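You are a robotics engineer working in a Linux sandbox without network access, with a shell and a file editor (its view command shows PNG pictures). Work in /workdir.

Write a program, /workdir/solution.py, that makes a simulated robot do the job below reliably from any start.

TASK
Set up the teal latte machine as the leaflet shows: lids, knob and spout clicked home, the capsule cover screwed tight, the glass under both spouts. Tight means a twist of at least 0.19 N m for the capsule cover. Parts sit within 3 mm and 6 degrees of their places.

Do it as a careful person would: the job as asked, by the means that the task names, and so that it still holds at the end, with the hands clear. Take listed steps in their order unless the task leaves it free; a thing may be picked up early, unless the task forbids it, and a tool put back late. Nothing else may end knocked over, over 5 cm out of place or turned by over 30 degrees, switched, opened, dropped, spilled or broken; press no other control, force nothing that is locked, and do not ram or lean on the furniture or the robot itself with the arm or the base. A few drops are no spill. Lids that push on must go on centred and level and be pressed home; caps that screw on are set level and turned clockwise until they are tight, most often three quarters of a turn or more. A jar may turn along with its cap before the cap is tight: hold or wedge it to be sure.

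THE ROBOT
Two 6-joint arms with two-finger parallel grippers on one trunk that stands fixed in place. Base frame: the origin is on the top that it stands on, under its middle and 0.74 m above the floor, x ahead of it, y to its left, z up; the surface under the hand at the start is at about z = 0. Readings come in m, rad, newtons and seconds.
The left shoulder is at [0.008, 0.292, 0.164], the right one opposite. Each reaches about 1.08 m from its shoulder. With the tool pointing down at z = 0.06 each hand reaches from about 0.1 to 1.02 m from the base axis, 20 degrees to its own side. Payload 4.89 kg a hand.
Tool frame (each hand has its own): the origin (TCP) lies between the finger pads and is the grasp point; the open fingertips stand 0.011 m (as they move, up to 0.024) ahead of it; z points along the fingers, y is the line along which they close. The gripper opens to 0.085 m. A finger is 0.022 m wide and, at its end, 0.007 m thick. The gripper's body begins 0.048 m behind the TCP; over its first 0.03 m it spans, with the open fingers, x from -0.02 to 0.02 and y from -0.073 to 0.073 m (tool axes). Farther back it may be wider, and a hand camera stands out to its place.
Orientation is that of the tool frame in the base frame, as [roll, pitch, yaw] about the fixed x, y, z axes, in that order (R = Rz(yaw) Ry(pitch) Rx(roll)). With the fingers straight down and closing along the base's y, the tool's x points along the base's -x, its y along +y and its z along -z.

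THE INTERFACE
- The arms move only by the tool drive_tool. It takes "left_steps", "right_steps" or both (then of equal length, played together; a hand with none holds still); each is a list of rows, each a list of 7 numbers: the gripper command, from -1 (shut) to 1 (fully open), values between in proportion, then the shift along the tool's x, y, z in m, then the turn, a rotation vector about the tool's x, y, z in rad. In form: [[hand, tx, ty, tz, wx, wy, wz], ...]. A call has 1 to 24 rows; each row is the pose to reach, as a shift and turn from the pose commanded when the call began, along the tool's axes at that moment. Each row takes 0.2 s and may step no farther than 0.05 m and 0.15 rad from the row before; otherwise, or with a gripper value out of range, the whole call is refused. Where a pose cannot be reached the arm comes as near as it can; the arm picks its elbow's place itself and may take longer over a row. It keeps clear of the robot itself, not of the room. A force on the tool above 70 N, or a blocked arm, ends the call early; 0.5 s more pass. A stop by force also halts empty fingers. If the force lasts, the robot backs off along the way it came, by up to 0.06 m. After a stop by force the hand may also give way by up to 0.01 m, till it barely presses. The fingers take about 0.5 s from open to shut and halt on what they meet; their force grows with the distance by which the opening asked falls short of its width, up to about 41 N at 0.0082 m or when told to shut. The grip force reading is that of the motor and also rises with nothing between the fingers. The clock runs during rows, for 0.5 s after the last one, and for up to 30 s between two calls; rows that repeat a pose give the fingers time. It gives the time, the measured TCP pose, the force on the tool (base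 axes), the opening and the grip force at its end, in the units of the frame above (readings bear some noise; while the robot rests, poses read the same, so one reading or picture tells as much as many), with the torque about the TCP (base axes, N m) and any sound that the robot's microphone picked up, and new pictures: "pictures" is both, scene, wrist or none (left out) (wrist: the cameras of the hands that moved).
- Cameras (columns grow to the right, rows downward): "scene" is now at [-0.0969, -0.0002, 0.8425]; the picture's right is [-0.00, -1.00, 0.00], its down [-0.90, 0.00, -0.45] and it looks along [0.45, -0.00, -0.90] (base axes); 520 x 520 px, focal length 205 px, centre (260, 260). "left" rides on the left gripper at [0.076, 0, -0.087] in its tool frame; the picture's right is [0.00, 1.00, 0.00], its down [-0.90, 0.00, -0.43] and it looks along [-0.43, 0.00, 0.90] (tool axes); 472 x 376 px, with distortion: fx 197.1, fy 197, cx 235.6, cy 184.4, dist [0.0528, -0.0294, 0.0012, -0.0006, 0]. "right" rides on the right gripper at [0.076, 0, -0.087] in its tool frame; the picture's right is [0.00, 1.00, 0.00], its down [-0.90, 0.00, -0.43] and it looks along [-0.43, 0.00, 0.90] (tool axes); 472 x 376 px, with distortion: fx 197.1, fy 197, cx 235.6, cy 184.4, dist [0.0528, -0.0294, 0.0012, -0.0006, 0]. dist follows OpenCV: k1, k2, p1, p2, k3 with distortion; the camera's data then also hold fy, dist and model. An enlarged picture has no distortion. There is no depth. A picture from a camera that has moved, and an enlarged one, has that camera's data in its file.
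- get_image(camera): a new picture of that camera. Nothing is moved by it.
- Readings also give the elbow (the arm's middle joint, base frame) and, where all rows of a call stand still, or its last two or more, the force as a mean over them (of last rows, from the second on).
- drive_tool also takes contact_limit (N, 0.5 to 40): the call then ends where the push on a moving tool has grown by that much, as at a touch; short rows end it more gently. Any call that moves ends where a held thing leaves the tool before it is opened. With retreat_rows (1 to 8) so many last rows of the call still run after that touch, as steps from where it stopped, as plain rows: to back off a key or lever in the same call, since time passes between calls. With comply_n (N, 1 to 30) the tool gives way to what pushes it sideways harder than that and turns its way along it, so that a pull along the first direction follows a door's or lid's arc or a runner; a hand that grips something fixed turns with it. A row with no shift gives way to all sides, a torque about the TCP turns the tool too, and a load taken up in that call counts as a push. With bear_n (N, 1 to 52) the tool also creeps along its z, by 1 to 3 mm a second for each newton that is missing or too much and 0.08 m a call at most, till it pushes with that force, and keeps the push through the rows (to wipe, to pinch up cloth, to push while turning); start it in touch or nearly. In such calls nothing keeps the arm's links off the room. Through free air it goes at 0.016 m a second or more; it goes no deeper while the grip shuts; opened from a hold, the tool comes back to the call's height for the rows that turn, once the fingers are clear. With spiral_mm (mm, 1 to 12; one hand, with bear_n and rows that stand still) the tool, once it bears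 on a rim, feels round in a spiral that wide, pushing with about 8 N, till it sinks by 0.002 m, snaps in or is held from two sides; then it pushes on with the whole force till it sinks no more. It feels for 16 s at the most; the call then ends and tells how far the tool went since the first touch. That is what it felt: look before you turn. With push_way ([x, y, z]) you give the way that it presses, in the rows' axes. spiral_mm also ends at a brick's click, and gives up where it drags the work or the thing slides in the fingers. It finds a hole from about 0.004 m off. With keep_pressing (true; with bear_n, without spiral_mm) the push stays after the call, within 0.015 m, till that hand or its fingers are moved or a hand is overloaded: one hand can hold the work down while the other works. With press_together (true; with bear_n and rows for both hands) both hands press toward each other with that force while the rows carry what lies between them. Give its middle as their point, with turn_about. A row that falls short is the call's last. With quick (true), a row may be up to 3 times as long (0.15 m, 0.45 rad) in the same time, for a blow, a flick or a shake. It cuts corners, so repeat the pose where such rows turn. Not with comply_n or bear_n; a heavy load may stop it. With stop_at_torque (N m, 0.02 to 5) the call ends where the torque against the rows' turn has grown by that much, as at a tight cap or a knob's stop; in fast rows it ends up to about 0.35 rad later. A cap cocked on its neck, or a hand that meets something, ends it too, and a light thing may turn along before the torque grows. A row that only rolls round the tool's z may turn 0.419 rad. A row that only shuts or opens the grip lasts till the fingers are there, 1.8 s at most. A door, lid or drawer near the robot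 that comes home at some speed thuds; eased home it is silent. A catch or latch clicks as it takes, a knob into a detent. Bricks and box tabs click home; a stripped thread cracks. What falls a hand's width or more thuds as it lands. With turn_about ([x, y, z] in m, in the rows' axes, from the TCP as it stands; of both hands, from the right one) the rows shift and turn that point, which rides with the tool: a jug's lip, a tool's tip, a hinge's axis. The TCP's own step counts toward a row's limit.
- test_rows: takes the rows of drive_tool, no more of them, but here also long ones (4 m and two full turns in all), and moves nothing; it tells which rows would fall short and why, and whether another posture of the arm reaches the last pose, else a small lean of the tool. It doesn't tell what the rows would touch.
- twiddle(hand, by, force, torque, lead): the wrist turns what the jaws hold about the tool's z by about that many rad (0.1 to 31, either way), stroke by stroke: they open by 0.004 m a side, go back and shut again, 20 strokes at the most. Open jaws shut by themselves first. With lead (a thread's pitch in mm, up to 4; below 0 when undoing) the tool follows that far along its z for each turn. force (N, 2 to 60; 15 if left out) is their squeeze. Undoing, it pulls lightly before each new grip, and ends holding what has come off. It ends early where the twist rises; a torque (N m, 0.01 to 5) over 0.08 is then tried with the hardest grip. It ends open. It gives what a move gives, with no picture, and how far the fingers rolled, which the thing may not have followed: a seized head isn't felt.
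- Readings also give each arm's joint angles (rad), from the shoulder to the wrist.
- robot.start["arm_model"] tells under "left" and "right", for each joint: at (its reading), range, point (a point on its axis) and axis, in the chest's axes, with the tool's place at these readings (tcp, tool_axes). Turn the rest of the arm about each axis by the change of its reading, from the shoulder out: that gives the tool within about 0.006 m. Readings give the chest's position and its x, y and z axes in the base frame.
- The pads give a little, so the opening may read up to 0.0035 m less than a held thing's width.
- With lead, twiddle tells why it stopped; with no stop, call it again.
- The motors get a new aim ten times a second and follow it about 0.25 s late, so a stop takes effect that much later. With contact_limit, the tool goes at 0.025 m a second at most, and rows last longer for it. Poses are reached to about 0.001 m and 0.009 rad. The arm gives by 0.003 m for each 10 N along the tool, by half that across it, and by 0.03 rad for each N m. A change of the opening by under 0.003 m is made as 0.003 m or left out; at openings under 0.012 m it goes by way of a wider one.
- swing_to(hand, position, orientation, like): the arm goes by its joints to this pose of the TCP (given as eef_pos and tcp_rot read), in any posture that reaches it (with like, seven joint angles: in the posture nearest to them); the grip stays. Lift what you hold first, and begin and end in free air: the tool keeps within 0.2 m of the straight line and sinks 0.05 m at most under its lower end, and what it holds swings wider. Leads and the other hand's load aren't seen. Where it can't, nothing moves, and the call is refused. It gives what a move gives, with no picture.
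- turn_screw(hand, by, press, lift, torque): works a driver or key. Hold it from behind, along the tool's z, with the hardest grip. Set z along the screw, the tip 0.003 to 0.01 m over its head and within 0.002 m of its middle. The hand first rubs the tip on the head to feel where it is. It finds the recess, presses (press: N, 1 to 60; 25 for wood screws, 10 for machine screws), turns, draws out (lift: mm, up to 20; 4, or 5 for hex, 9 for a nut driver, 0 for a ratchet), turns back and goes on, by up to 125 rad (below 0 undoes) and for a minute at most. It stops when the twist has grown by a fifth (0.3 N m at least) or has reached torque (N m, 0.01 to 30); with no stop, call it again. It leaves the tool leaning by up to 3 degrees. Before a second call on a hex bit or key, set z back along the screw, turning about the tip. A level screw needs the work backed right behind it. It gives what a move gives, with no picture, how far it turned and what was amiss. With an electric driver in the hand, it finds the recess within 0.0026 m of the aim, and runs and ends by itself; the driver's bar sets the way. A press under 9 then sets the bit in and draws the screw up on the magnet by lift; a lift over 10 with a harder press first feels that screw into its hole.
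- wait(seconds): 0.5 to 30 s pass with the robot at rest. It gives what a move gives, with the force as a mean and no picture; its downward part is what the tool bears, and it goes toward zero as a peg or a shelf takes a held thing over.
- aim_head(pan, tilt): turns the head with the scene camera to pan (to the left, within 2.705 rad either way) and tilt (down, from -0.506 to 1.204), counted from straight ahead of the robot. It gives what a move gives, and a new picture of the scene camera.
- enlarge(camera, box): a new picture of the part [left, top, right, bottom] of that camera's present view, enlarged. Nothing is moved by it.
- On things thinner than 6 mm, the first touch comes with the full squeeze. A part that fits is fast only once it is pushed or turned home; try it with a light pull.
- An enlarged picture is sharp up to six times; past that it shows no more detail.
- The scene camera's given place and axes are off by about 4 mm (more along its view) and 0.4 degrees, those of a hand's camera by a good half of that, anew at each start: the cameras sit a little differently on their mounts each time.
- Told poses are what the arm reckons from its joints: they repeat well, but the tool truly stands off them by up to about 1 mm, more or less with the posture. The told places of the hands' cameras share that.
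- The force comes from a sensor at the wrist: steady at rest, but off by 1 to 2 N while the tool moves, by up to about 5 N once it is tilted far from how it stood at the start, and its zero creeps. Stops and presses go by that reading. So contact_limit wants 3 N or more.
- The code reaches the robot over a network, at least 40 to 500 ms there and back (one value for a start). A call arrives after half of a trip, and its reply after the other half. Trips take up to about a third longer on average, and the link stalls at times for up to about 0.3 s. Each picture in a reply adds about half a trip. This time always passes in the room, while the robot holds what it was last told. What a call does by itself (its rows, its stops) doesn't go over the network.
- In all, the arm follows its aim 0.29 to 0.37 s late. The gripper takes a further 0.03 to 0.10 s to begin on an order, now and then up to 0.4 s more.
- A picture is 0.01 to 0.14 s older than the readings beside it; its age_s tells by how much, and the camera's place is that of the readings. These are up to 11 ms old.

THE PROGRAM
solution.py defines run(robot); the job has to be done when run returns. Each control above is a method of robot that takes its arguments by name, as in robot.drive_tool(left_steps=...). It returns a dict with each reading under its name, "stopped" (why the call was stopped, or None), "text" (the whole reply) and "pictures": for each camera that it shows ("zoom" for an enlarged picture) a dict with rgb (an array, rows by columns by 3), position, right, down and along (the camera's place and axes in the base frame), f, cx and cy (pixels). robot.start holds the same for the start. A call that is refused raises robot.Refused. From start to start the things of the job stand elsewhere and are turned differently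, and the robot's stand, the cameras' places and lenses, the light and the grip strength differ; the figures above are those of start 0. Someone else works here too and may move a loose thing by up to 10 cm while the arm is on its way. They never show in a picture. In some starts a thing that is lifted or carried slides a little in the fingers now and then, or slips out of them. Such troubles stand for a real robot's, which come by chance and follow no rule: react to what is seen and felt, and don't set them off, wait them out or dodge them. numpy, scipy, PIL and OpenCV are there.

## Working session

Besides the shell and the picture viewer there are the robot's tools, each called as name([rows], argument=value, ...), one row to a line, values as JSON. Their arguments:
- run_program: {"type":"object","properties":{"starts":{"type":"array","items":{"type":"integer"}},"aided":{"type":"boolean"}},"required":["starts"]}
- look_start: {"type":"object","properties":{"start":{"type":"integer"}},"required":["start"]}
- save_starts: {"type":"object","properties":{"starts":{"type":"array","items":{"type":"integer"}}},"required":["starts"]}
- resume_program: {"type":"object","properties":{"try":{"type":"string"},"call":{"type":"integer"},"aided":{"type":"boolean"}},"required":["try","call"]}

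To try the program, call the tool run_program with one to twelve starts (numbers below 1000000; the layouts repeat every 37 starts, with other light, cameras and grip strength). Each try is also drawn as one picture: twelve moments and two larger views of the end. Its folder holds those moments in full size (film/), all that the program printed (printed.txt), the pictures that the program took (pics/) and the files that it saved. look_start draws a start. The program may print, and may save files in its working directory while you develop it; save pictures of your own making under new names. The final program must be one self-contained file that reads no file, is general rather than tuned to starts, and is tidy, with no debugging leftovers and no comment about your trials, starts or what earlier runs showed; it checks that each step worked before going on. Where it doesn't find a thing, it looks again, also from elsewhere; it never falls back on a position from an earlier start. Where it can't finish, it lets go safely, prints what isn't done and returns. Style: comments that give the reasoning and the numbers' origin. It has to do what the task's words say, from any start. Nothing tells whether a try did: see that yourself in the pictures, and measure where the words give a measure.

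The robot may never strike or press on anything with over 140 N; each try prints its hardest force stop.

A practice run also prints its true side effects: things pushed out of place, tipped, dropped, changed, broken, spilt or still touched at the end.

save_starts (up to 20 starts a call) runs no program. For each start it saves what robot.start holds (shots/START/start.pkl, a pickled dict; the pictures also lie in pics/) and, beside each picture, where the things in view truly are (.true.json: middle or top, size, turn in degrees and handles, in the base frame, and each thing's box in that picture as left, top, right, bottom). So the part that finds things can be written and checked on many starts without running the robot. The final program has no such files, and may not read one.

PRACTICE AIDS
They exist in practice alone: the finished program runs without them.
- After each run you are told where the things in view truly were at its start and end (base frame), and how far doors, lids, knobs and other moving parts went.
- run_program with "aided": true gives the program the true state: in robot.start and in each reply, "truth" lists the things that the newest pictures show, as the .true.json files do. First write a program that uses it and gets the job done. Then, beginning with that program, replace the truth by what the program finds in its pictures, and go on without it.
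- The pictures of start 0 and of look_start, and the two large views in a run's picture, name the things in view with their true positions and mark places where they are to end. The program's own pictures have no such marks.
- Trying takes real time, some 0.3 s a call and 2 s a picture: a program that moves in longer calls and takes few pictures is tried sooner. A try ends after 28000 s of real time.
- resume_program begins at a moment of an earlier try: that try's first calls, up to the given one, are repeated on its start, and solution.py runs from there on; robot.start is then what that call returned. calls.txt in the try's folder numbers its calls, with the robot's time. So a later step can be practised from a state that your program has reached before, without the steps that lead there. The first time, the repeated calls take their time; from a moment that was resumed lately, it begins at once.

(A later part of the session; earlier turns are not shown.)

View /workdir/runs/020_start232/film.png

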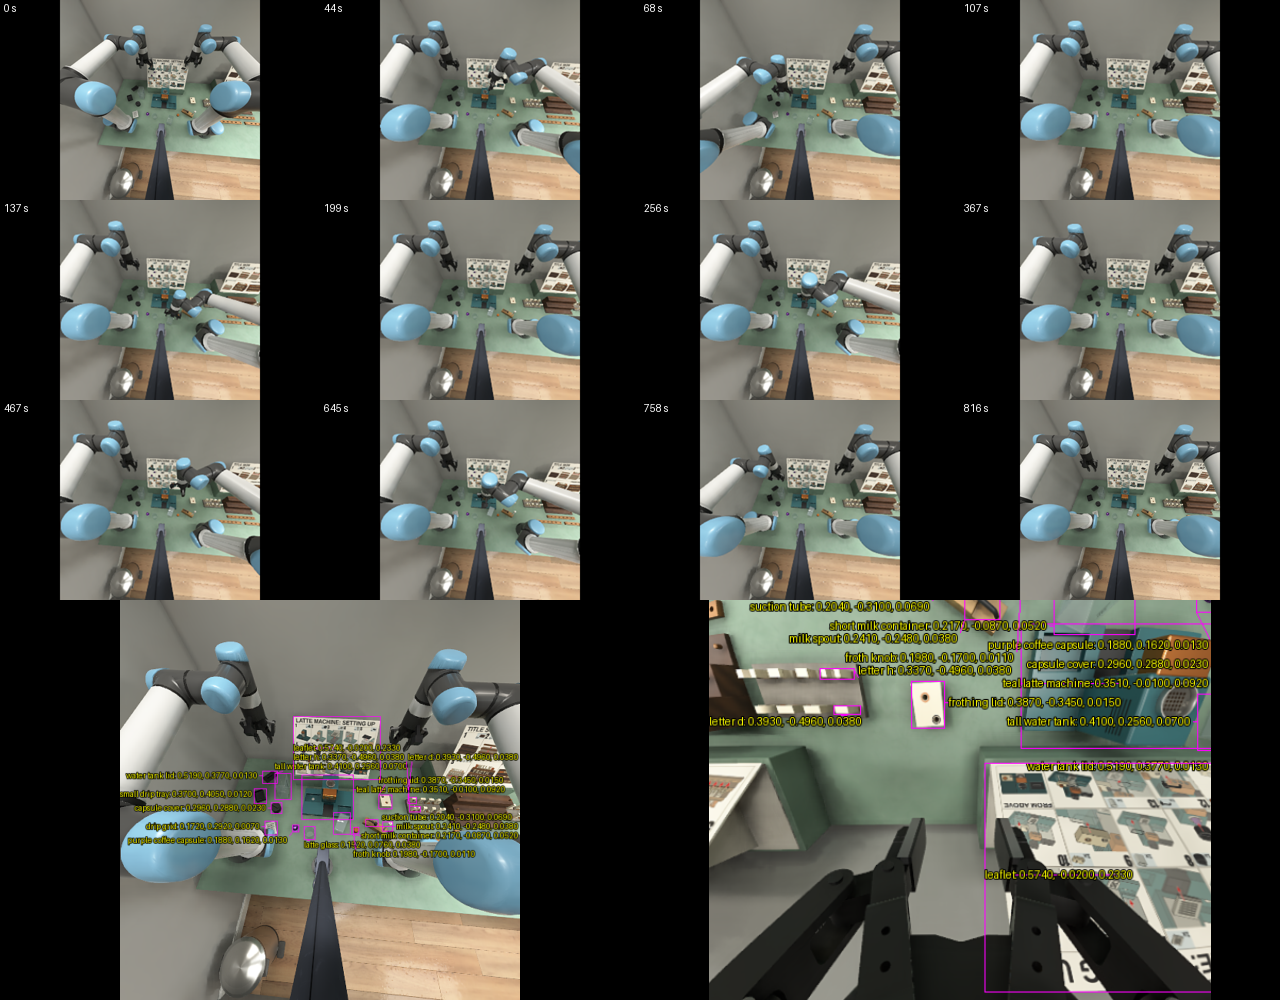

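```bash
cd /workdir && cat src/j_job.py
```

```text
# ---------------------------------------------------------------- the job

# Where a part lands on its seat's rim, it is tried at these offsets (m), in steps smaller than the tightest fit.
# The fingers centre it between them, so it is likelier to be off along the pads (x).
PECKS = sorted(((.9 * MM * (i + j % 2 / 2), .8 * MM * j) for i in range(-5, 5) for j in range(-3, 4)),
               key=lambda peck: math.hypot(peck[0] / 1.6, peck[1]))[:40]


class Job(Surveyor):

    # --- measuring

    def measure(self, hand, part, afresh=False):
        """Put a loose part's place right by a close look, or give it up if it isn't there."""
        pose = self.places[part]
        view = self.look(hand, apply(pose, part.shape.hull))
        view.places = without(self.places, part)
        # The tube, where it stands just in front of the lens, hides a whole part.
        if visible(view, part.shape, pose) < .2:
            return
        if afresh:
            # From some sides it can't be told which way a lying part's mouth points.
            lying = [attitude for attitude in self.attitudes([part]) if fallen(attitude[1])]
            _, _, self.places[part] = identify(view, lying, (part, pose))
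            if lean_of(inv(pose) @ self.places[part]) > 30 * DEG:
                raise Trouble(f'the {part.name} lies otherwise than it seemed')
        self.places[part], met = locate(view, part, pose)
        # The earlier look was good to 4 mm. A part that has been moved may still fit with some of its edges.
        if met < .45 or norm((middle_of(part, self.places[part]) - middle_of(part, pose))[:3, 3]) > 8 * MM:
            self.lose(part, pose)
            raise Trouble(f'the {part.name} does not show where it was')

    def measure_load(self, hand):
        """See how the load sits in the fingers, where it may have slid. If the picture doesn't tell, touch will."""
        part, pose = hand.load[0], hand.load_pose
        view = self.look(hand, apply(pose, part.shape.hull), .02)
        pads = hand.pose @ shift(z=fingertip(hand.width) - 7 * MM)
        found, met = seek(view, part.shape, pose, BY_ITS_HEAD if part in IN_BLOCK else IN_HAND, pads)
        if met > .4 and visible(view, part.shape, pose) > .5:
            hand.load = part, inv(hand.pose) @ found

    def measure_seat(self, hand, part):
        """The seat as this camera sees it from here.

        The load is measured from the same place, so the errors of camera and arm cancel out.
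        """
        host = self.places[part.host]
        reach = max(part.radius + .015, .045)
        mouth = apply(host @ part.seat, [(x, y, part.depth) for x in (-reach, reach) for y in (-reach, reach)])
        view = self.look(hand, mouth, 0)
        # By itself a dark or a clear host can mislead, so the machine is first fitted with all that sits on it.
        seen = inv(view.pose) @ host
        x, met = fit([(view, thing.shape, lambda x, there=inv(host) @ self.places[thing]: seen @ nudge(x) @ there)
                      for thing in (MACHINE, *self.seated)], AS_A_WHOLE, (5, 3, 2, 1.2, .8, .8))
        # If the machine has just been found anew, it is this picture that is poor.
        if met < .4 and not self.failures[MACHINE, part]:
            self.failures[MACHINE, part] += 1
            self.lose(MACHINE, self.places[MACHINE])
            raise Trouble('the machine does not show where it was')
        closer, met = refit(view, part.host.shape, host @ nudge(x), WITH_PLAY, (2, 1, .8, .8))
        return self.seat_of(part, closer if met > SEEN else host @ nudge(x))

    def measure_hole(self, hand, part, spot):
        """The hole in which a part is to wait: its own seat, if the spot lies that high, or else that in the block."""
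        if spot[2, 3] > BLOCK.height:
            return self.measure_seat(hand, part)
        self.measure(hand, BLOCK)
        return self.places[BLOCK] @ IN_BLOCK[part]

    # --- taking

    def grasp(self, plan):
        part, hand, width = plan.part, plan.hand, plan.grip.width
        self.idle(self.other(hand), [plan.rest])
        self.travel(hand, hover(part, self.places[part], plan.tool))
        self.jaws(hand, opened(width))
        self.measure(hand, part, afresh=fallen(self.places[part]))
        goal = self.places[part] @ plan.tool
        self.go(hand, hover(part, self.places[part], plan.tool))
        self.line(hand, goal, contact_limit=5)
        # The lowest grips leave only a millimetre under the fingers, so a touch at the very end is the bench.
        if norm(hand.pose[:3, 3] - goal[:3, 3]) > 3 * MM:
            self.lose(part, self.places[part])
            raise Trouble(f'the fingers met something on their way down to the {part.name}')
        # Someone may have moved it meanwhile, so the last look comes just before the fingers shut.
        self.measure(hand, part)
        pose = self.places[part]
        self.settle(hand, pose @ plan.tool, within=.4 * MM)
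        # The capsule is thin and gets half the squeeze.
        self.jaws(hand, width - (4 * MM if part is CAPSULE else 10 * MM))
        if not hand.opening + MM < hand.width < width + 2 * MM:
            self.jaws(hand, opened(width))
            self.lose(part, pose)
            raise Trouble(f'the fingers did not meet the {part.name}')
        hand.load = part, inv(hand.pose) @ self.places.pop(part)

    def take(self, plan):
        self.grasp(plan)
        self.go(plan.hand, hover(plan.part, plan.hand.load_pose, plan.tool), .012)
        self.measure_load(plan.hand)

    # --- placing

    def set_down(self, hand, spot):
        """Lower the load onto this spot of the bench till it touches, or into the hole there, and let go."""
        part = hand.load[0]
        self.travel(hand, hand.carrying_to(self.way_in(part, spot)[0]), .05)
        self.measure_load(hand)
        if on_bench(part, spot):
            self.go(hand, hand.carrying_to(raised(spot, 8 * MM)), 8 * MM, contact_limit=5)
            self.line(hand, hand.carrying_to(raised(spot, -.02)), 2 * MM, contact_limit=4)
        else:
            spot = standing(*self.measure_hole(hand, part, spot)[:2, 3], yaw_of(spot), spot[2, 3])
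            self.insert(hand, part, spot)
        pose = kept_level(part, spot, hand.load_pose)
        try:
            self.let_go(hand)
        finally:
            self.places[part] = pose
            # What is laid on its side may roll or tip, and has to be found anew.
            if fallen(pose) or part in self.dropped:
                self.dropped.add(part)
                self.lose(part, pose)

    def put(self, plan):
        part, hand = plan.part, plan.hand
        self.idle(self.other(hand), [plan.rest])
        # The machine may have been moved meanwhile, by up to 0.1 m.
        self.travel(hand, hand.carrying_to(self.way_in(part, self.seat_of(part) @ plan.spin)[0]), .11)
        self.measure_load(hand)
        goal = self.measure_seat(hand, part) @ plan.spin
        if part is GLASS:
            # It has only millimetres to spare over the grid's edge, and may have slid down in the fingers.
            self.go(hand, hand.carrying_to(self.way_in(part, goal)[0]), contact_limit=5)
        self.insert(hand, part, goal)
        try:
            if part is COVER:
                self.screw(hand)
            elif part.catch and plan.grip in part.grips:
                # The pads hold some 25 N along them before they slide.
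                self.press(hand, 18)
        finally:
            # Whatever goes wrong now, a pull at the part would take its host along.
            self.let_go(hand)
        self.places[part] = goal
        self.finish(hand, part, shift(*self.places[MACHINE][:3, 1] * TRAY_OUT * (part is TRAY)) @ goal)

    def finish(self, hand, part, home):
        """Bring a part that has entered its seat to this pose, and check it."""
        if part is TRAY:
            self.slide_tray(hand)
        elif part.catch and part is not COVER and not self.fast:
            self.press_with_fingertips(hand, part)
        self.places[part] = home
        found = self.check(hand, part, home)
        # The spout's socket is round, so it may turn as it is let go or pressed. It has to be within 6 degrees.
        for _ in range(2 * (part is SPOUT)):
            self.places[part] = found
            if abs(yaw_of(inv(home) @ found)) > 2.5 * DEG and (plan := self.plan(part)):
                self.straighten(plan)
                found = self.check(plan.hand, part, home)
        # What looks the same turned by half counts as unturned, since further seats go by its axes.
        seat = self.places[part.host] @ part.seat
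        self.places[part] = seat @ turn(z=yaw_of(inv(seat) @ found) * (part is COVER))
        self.seated.append(part)

    def insert(self, hand, part, goal):
        """Lower the load till it lies in its seat, or on its catch. Where it meets the rim, try beside."""
        def entered():
            """The glass just stands on the grid. Other parts must be about halfway from rim to catch."""
            slack = np.clip(.4 * (part.depth - part.catch), 2 * MM, 5 * MM) if part.depth else 5 * MM
            return hand.load_pose[2, 3] - goal[2, 3] < part.catch + slack

        # A push far from the pads would tip the part in the fingers; a thin stem may rub as it goes in.
        limit = 7 if part in (TUBE, KNOB, SPOUT) and np.hypot(*inv(hand.load[1])[:2, 3]) < .035 else 4
        for peck in PECKS[:1] * 2 + PECKS[1:] * bool(part.depth):
            _, entry, there = self.way_in(part, shift(*apply(turn(z=hand.pads_yaw), (*peck, 0))) @ goal)
            self.go(hand, hand.carrying_to(entry), 8 * MM, contact_limit=5)
            self.settle(hand, hand.carrying_to(entry), hand.load[1][:3, 3])
            self.line(hand, hand.carrying_to(raised(there, -3 * MM)), 1.5 * MM, contact_limit=limit)
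            if not entered():
                self.measure_load(hand)
            if entered():
                return
            self.go(hand, raised(hand.pose, entry[2, 3] - hand.load_pose[2, 3]), 5 * MM)
        raise Trouble(f'the {part.name} does not go into its seat')

    def press(self, hand, force):
        """Push down till there is a click or this force. The arm gives, so that 3 mm add 7 N."""
        start, free, asked = hand.pose, hand.force[2], 0
        while not self.fast and hand.force[2] - free < force and asked < (force / 2 + 3) * MM:
            asked += 3 * MM
            if self.drive(hand, [raised(hand.pose, -k * MM) for k in (1, 2, 3, 3, 3)])['stopped']:
                return
        if asked:
            # Rows count from the pose that was asked for: this only takes the strain off the arm.
            self.line(hand, raised(hand.pose, asked - (start[2, 3] - hand.pose[2, 3])), 4 * MM)

    def press_with_fingertips(self, hand, part):
        """Push a part home from above, with more than the 45 N that the stiffest catch takes."""
        way = self.fingertip_press(hand, part)
        if way is None:
            raise Trouble(f'no room to press the {part.name} home')
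        self.jaws(hand, 0)
        self.travel(hand, way[0])
        for _ in range(2):
            self.go(hand, raised(way[1], 6 * MM), contact_limit=5)
            self.line(hand, raised(way[1], -4 * MM), 1.5 * MM, contact_limit=4)
            self.press(hand, 50)
            self.go(hand, way[0])
            if self.fast:
                return

    def screw(self, hand):
        """Turn the cover till it is tight: 0.3 N m, half as much again as is asked for."""
        rolled = 0
        for _ in range(4):
            text = self.call('twiddle', hand=hand.side, by=6.3, force=25, torque=.3, lead=2)['text']
            rolled += float(re.search(r'rolled: ([-\d.]+)', text)[1])
            if 'torque asked' in text:
                break
        self.fast = 'torque asked' in text and rolled > 1.5 * math.pi
        if not self.fast:
            # Tight after less than three quarters of a turn, it sits cocked; never tight, it has missed the thread.
            self.call('twiddle', hand=hand.side, by=-min(rolled, 9) - 2, force=25, lead=-2)
            raise Trouble('the capsule cover has not run down its thread')

    def straighten(self, plan):
        """Turn a part in its socket till it points the right way."""
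        self.grasp(plan)
        hand = plan.hand
        try:
            yaw = yaw_of(inv(hand.load_pose) @ self.seat_of(plan.part))
            self.line(hand, hand.carrying_to(hand.load_pose @ turn(z=yaw)), stop_at_torque=.2)
        finally:
            self.let_go(hand)

    def let_go(self, hand):
        if hand.load:
            self.places[hand.load[0]], hand.load = hand.load_pose, None
        self.jaws(hand, opened(hand.width + MM))
        self.go(hand, backed(hand.pose), .012)

    def slide_tray(self, hand):
        way = self.tray_push(hand, self.places)
        if way is None:
            raise Trouble('no room to push the drip tray in')
        above, before, home = way
        self.jaws(hand, 0)
        self.travel(hand, above)
        self.go(hand, before, contact_limit=5)
        self.line(hand, between(before, home, 1.12), 2.5 * MM, contact_limit=5)
        self.go(hand, between(hand.pose, before, .3))
        self.go(hand, raised(hand.pose, .06))

    def check(self, hand, part, goal):
        """See that a part has stayed in its seat, if need be by a second look from elsewhere. Gives its pose."""
        if hand.opening < .01:
            self.jaws(hand, .085)
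        # The cover's handle may have come to point anywhere.
        spins = part.turns[:12] if part is COVER else [np.eye(4)]
        view = self.look(hand, apply(goal, part.shape.hull))
        for again in (False, True):
            view = again and self.go_and_see(hand, part, goal, .012, distance=.25) or view
            pose = max((goal @ spin for spin in spins), key=lambda pose: refit(view, part.shape, pose, LET_GO[0])[1])
            found, met = seek(view, part.shape, pose, LET_GO, middle_of(part, pose), doubt=.08)
            off = inv(goal) @ found
            # Without a click, only its height can tell that a part is past its catch. The cover has to be tight.
            past = not part.catch or part is not COVER and off[2, 3] < part.catch / 2
            askew = lean_of(off) if len(part.turns) > 2 else norm(rotvec(off))
            placed = met > .4 and norm(off[:2, 3]) < 2.4 * MM and abs(off[2, 3]) < 3 * MM and askew < 4.5 * DEG
            if placed and past or self.fast and (placed or again):
                return found
        self.places[part] = found
        if met < SEEN:
            self.lose(part, goal)
        raise Trouble(f'the {part.name} does not sit in its place')

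    # --- the whole job

    def back_off(self):
        """Bring a hand that is among things out into free air: up, back along itself, or out of the bay."""
        for hand in self.hands:
            space = self.space(hand)
            here = space.gaps(hand.joints, hand.width, hand.load)[0]
            if here < .015 or hand.pose[2, 3] < .12:
                lines = [chain([hand.pose, shift(*length * way) @ hand.pose], 5)[1:]
                         for way in (UP, -hand.pose[:3, 2], np.array([-1, 0, .03])) for length in (.07, .03)]
                gaps = np.array([space.gaps(hand.solve(line), hand.width, hand.load) for line in lines])
                merits = np.where(gaps.min(1) > min(here, 0) - 2 * MM, gaps.sum(1), -np.inf)
                if np.isfinite(merits.max()):
                    self.line(hand, lines[merits.argmax()][-1], .01, contact_limit=10)

    def choose(self, part):
        """The plan that puts a part in, or that makes way for it; if need be, with both arms out of the way."""
        for _ in range(2):
            if plan := self.plan(part) or self.detour(part):
                return plan
            self.retire(*self.hands)
        return None

    def home_of(self, part):
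        """Where a part that has entered its seat, and is not held, has to end; or None."""
        for spin in part.turns if part in self.places else ():
            seat = self.places[part.host] @ part.seat
            x, y, z = apply(inv(seat), self.places[part][:3, 3])
            if (abs(x) < 4 * MM and -4 * MM - TRAY_OUT * (part is TRAY) < y < 4 * MM and z < part.catch + 3 * MM
                    and norm(rotvec(inv(seat @ spin) @ self.places[part])) < 10 * DEG):
                return seat @ spin
        return None

    def hand_on(self, plan, tries):
        """Bring a load to where it was to go, by what is known now; or else set it down, to be taken afresh."""
        onward = self.plan(plan.part, plan.spot, plan) if tries < (4 if plan.part in IN_BLOCK else 2) else None
        if onward and onward.spot is None:
            self.put(onward)
        elif onward:
            self.idle(self.other(plan.hand), [onward.rest])
            self.set_down(plan.hand, onward.spot @ onward.spin)
        elif (spot := self.parking(plan.hand)) is not None:
            self.set_down(plan.hand, spot)
        else:
            self.retire(*self.hands)
            raise Trouble(f'no room to set the {plan.part.name} down')

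    def install(self, part):
        """Take a part to its seat and bring it home, setting aside what is in the way."""
        plan, tries, troubled, self.fast = None, 0, False, False
        for _ in range(30):
            try:
                if troubled:
                    self.back_off()
                troubled = False
                self.survey(part)
                if plan and plan.hand.load:
                    self.hand_on(plan, tries)
                # What will not go home at the second time is taken out and put in afresh.
                elif plan and (home := self.home_of(part)) is not None and (self.fast or tries < 2):
                    self.finish(plan.hand, part, home)
                else:
                    plan, tries = self.choose(part), 0
                    if not plan:
                        break
                    self.take(plan)
            except Trouble as trouble:
                print(f'Trouble: {trouble}.')
                troubled, tries = True, tries + 1
                if plan:
                    self.failures.update([(plan.hand, plan.grip), (plan.hand, plan.part)])
                if max(self.failures[MACHINE], self.failures[part]) > 2:
                    break
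            if part in self.seated:
                return
        raise Trouble(f'the {part.name} could not be fitted')

    def wind_up(self):
        """Set down what is still held, and bring the hands clear."""
        self.wary |= bool(self.missing())
        for hand in sorted(self.hands, key=lambda hand: not hand.load):
            try:
                self.back_off()
                if hand.load and (spot := self.parking(hand)) is not None:
                    self.set_down(hand, spot)
                self.retire(hand)
            except Trouble as trouble:
                print(f'Trouble: {trouble}.')


def run(robot):
    job = Job(robot)
    try:
        for part in PARTS:
            job.install(part)
    except Exception as trouble:
        # Whatever the reason, the hands must not be left holding something, or among the things.
        print(f'Giving up: {trouble}.')
    job.wind_up()
    left = [part.name for part in PARTS if part not in job.seated]
    print(f'Not fitted: {", ".join(left)}.' if left else 'The latte machine is set up.')
```

```bash
cd /workdir && sed -n 120,175p runs/020_start232/trace.txt | cut -c1-200; ls runs/020_start232/pics | sed -n 85,130p | tr '\n' ' '; ls runs/020_start232/fits | head -50 | tr '\n' ' '; cat tools/mont.py
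```

```text
#107 t=199 == go_and_see right milk container  
    #110 identify milk container -> 0.39 milk container [ 255.01 -102.76   37.5 ] lean 90 vs truth [ 38.01 -15.76  38.5 ] -1.2
    #111 identify milk container -> 0.39 milk container [ 254.97 -102.68   37.5 ] lean 90 vs truth [ 37.97 -15.68  38.5 ] -1.2
    #112 identify milk container -> 0.31 milk container [498.03 319.52  27.  ] lean 90 vs truth [281.03 406.52  28.  ] -70.5
    #113 identify milk container -> 0.30 milk container [509.13 311.81  37.5 ] lean 90 vs truth [292.13 398.81  38.5 ] -69.2
    #114 identify milk container -> 0.31 milk container [220.98 -87.63  95.  ] lean 180 vs truth [ 3.98 -0.63 96.  ] 0.5
#114 t=218 == go_and_see right patch  
    #116 search 6 rests, 1 views, 1.5 s
        0.38 milk container [168.11 -65.78  37.5 ] lean 90 vs truth [-48.89  21.22  38.5 ] -9.4
        0.36 milk container [ 251.34 -112.8    37.5 ] lean 90 vs truth [ 34.34 -25.8   38.5 ] -9.4
        0.33 milk container [149.19 -55.3   37.5 ] lean 90 vs truth [-67.81  31.7   38.5 ] -9.4
        0.32 milk container [208.92 -78.82   0.  ] lean 0 vs truth [-8.08  8.18  1.  ] -9.4
        0.32 milk container [274.65  12.97  27.  ] lean 90 vs truth [57.65 99.97 28.  ] -5.3
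        0.31 milk container [ 194.13 -154.38   27.  ] lean 90 vs truth [-22.87 -67.38  28.  ] 5.3
        0.30 milk container [ 249.47 -108.49   27.  ] lean 90 vs truth [ 32.47 -21.49  28.  ] 80.7
    #117 identify milk container -> 0.42 milk container [155.53 -79.38  27.  ] lean 90 vs truth [-61.47   7.62  28.  ] -89.6
    #118 identify milk container -> 0.32 milk container [ 251.61 -112.79   37.5 ] lean 90 vs truth [ 34.61 -25.79  38.5 ] -9.3
    #119 identify milk container -> 0.44 milk container [155.71 -78.97  27.  ] lean 90 vs truth [-61.29   8.03  28.  ] -89.8
    #120 identify milk container -> 0.45 milk container [155.68 -78.94  27.  ] lean 90 vs truth [-61.32   8.06  28.  ] -89.8
#120 t=234 == go_and_see right patch  
    #122 search 6 rests, 1 views, 0.7 s
#122 t=248 == go_and_see right patch  
    #125 search 6 rests, 1 views, 1.2 s
        0.41 milk container [238.32 -99.48  37.5 ] lean 90 vs truth [ 21.32 -12.48  38.5 ] -3.8
        0.41 milk container [234.61 -97.94  37.5 ] lean 90 vs truth [ 17.61 -10.94  38.5 ] -3.9
        0.39 milk container [ 186.99 -150.86   27.  ] lean 90 vs truth [-30.01 -63.86  28.  ] 0.4
        0.38 milk container [ 262.81 -110.22   37.5 ] lean 90 vs truth [ 45.81 -23.22  38.5 ] -3.7
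        0.36 milk container [ 205.07 -157.32   27.  ] lean 90 vs truth [-11.93 -70.32  28.  ] 0.2
        0.33 milk container [ 171.65 -145.42   27.  ] lean 90 vs truth [-45.35 -58.42  28.  ] 0.7
        0.33 milk container [170.13 -71.58  37.5 ] lean 90 vs truth [-46.87  15.42  38.5 ] -2.1
        0.31 milk container [ 264.16 -117.4    27.  ] lean 90 vs truth [ 47.16 -30.4   28.  ] -89.8
    #126 identify milk container -> 0.36 milk container [238.26 -99.33  37.5 ] lean 90 vs truth [ 21.26 -12.33  38.5 ] -3.6
    #127 identify milk container -> 0.34 milk container [ 180.59 -150.17   27.  ] lean 90 vs truth [-36.41 -63.17  28.  ] -0.5
    #128 identify milk container -> 0.37 milk container [ 179.64 -153.31   27.  ] lean 90 vs truth [-37.36 -66.31  28.  ] -0.4
#128 t=256 == go_and_see right patch  
    #130 search 6 rests, 1 views, 1.2 s
        0.32 milk container [139.89 -61.84  37.5 ] lean 90 vs truth [-77.11  25.16  38.5 ] -0.5
#130 t=270 == go_and_see left patch  
    #134 search 6 rests, 1 views, 0.3 s
#134 t=283 == go_and_see left patch  
    #136 search 6 rests, 1 views, 1.1 s
        0.56 milk container [446.82 243.15  27.  ] lean 90 vs truth [229.82 330.15  28.  ] -69.6
        0.51 milk container [374.75 242.6   27.  ] lean 90 vs truth [157.75 329.6   28.  ] -69.3
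        0.36 milk container [351.91 242.16  27.  ] lean 90 vs truth [134.91 329.16  28.  ] -66.9
        0.35 milk container [387.14 244.69   0.  ] lean 0 vs truth [170.14 331.69   1.  ] -69.6
        0.33 milk container [544.24 251.68  37.5 ] lean 90 vs truth [327.24 338.68  38.5 ] 24.6
        0.33 milk container [544.81 245.85  37.5 ] lean 90 vs truth [327.81 332.85  38.5 ] 20.5
        0.30 milk container [453.8  239.02  37.5 ] lean 90 vs truth [236.8  326.02  38.5 ] 18.2
#136 t=287 == go_and_see right patch  
    #139 search 6 rests, 1 views, 0.1 s
#139 t=300 == go_and_see right patch  
#139 t=300 == go_and_see left patch  
    #142 search 6 rests, 1 views, 0.1 s
#142 t=309 == go_and_see right patch  
    #145 search 6 rests, 1 views, 0.7 s
        0.39 milk container [  83.07 -562.97   27.  ] lean 90 vs truth [-133.93 -475.97   28.  ] -68.8
102_zoom.json 102_zoom.png 105_zoom.json 105_zoom.png 106_zoom.json 106_zoom.png 107_zoom.json 107_zoom.png 108_zoom.json 108_zoom.png 110_zoom.json 110_zoom.png 111_zoom.json 111_zoom.png 112_zoom.json 112_zoom.png 113_zoom.json 113_zoom.png 114_zoom.json 114_zoom.png 116_zoom.json 116_zoom.png 117_zoom.json 117_zoom.png 118_zoom.json 118_zoom.png 119_zoom.json 119_zoom.png 120_zoom.json 120_zoom.png 121_zoom.json 121_zoom.png 122_zoom.json 122_zoom.png 123_zoom.json 123_zoom.png 124_zoom.json 124_zoom.png 127_zoom.json 127_zoom.png 128_zoom.json 128_zoom.png 129_zoom.json 129_zoom.png 130_zoom.json 130_zoom.png 0026_capsule.jpg 0027_frothing_lid.jpg 0028_milk_container.jpg 0032_drying_block.jpg 0034_suction_tube.jpg 0036_milk_spout.jpg 0037_froth_knob.jpg 0038_capsule_cover.jpg 0039_tank_lid.jpg 0042_drip_grid.jpg 0044_water_tank.jpg 0045_drip_tray.jpg 0047_glass.jpg 0052_milk_container.jpg 0055_milk_container.jpg 0070_milk_container.jpg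 0075_milk_container.jpg 0078_milk_container.jpg 0081_milk_container.jpg 0099_milk_container.jpg 0110_milk_container.jpg 0111_milk_container.jpg 0112_milk_container.jpg 0113_milk_container.jpg 0114_milk_container.jpg 0117_milk_container.jpg 0118_milk_container.jpg 0119_milk_container.jpg 0120_milk_container.jpg 0126_milk_container.jpg 0127_milk_container.jpg 0128_milk_container.jpg 0154_milk_container.jpg 0191_milk_container.jpg 0192_milk_container.jpg 0193_milk_container.jpg 0194_milk_container.jpg 0195_milk_container.jpg 0196_milk_container.jpg 0199_milk_container.jpg 0200_milk_container.jpg 0206_milk_container.jpg 0207_milk_container.jpg 0208_milk_container.jpg 0209_milk_container.jpg 0271_milk_container.jpg 0272_milk_container.jpg 0273_milk_container.jpg 0274_milk_container.jpg 0275_milk_container.jpg import sys
from PIL import Image, ImageDraw
def mont(files, out, cols=3, size=None, label=True):
    ims=[Image.open(f).convert('RGB') if isinstance(f,str) else f for f in files]
    if size: ims=[i.resize((size,int(i.height*size/i.width)),Image.LANCZOS) for i in ims]
    w=max(i.width for i in ims); h=max(i.height for i in ims)
    rows=(len(ims)+cols-1)//cols
    W=Image.new('RGB',(w*cols,h*rows))
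    d=ImageDraw.Draw(W)
    for k,i in enumerate(ims):
        W.paste(i,(w*(k%cols),h*(k//cols)))
        if label and isinstance(files[k],str): d.text((w*(k%cols)+3,h*(k//cols)+3),files[k].split('/')[-1][:-4],fill=(255,255,0))
    W.save(out)
if __name__=='__main__':
    cols=int(sys.argv[1]); size=int(sys.argv[2])
    mont(sys.argv[3:],'pics/m.png',cols,size or None)
```

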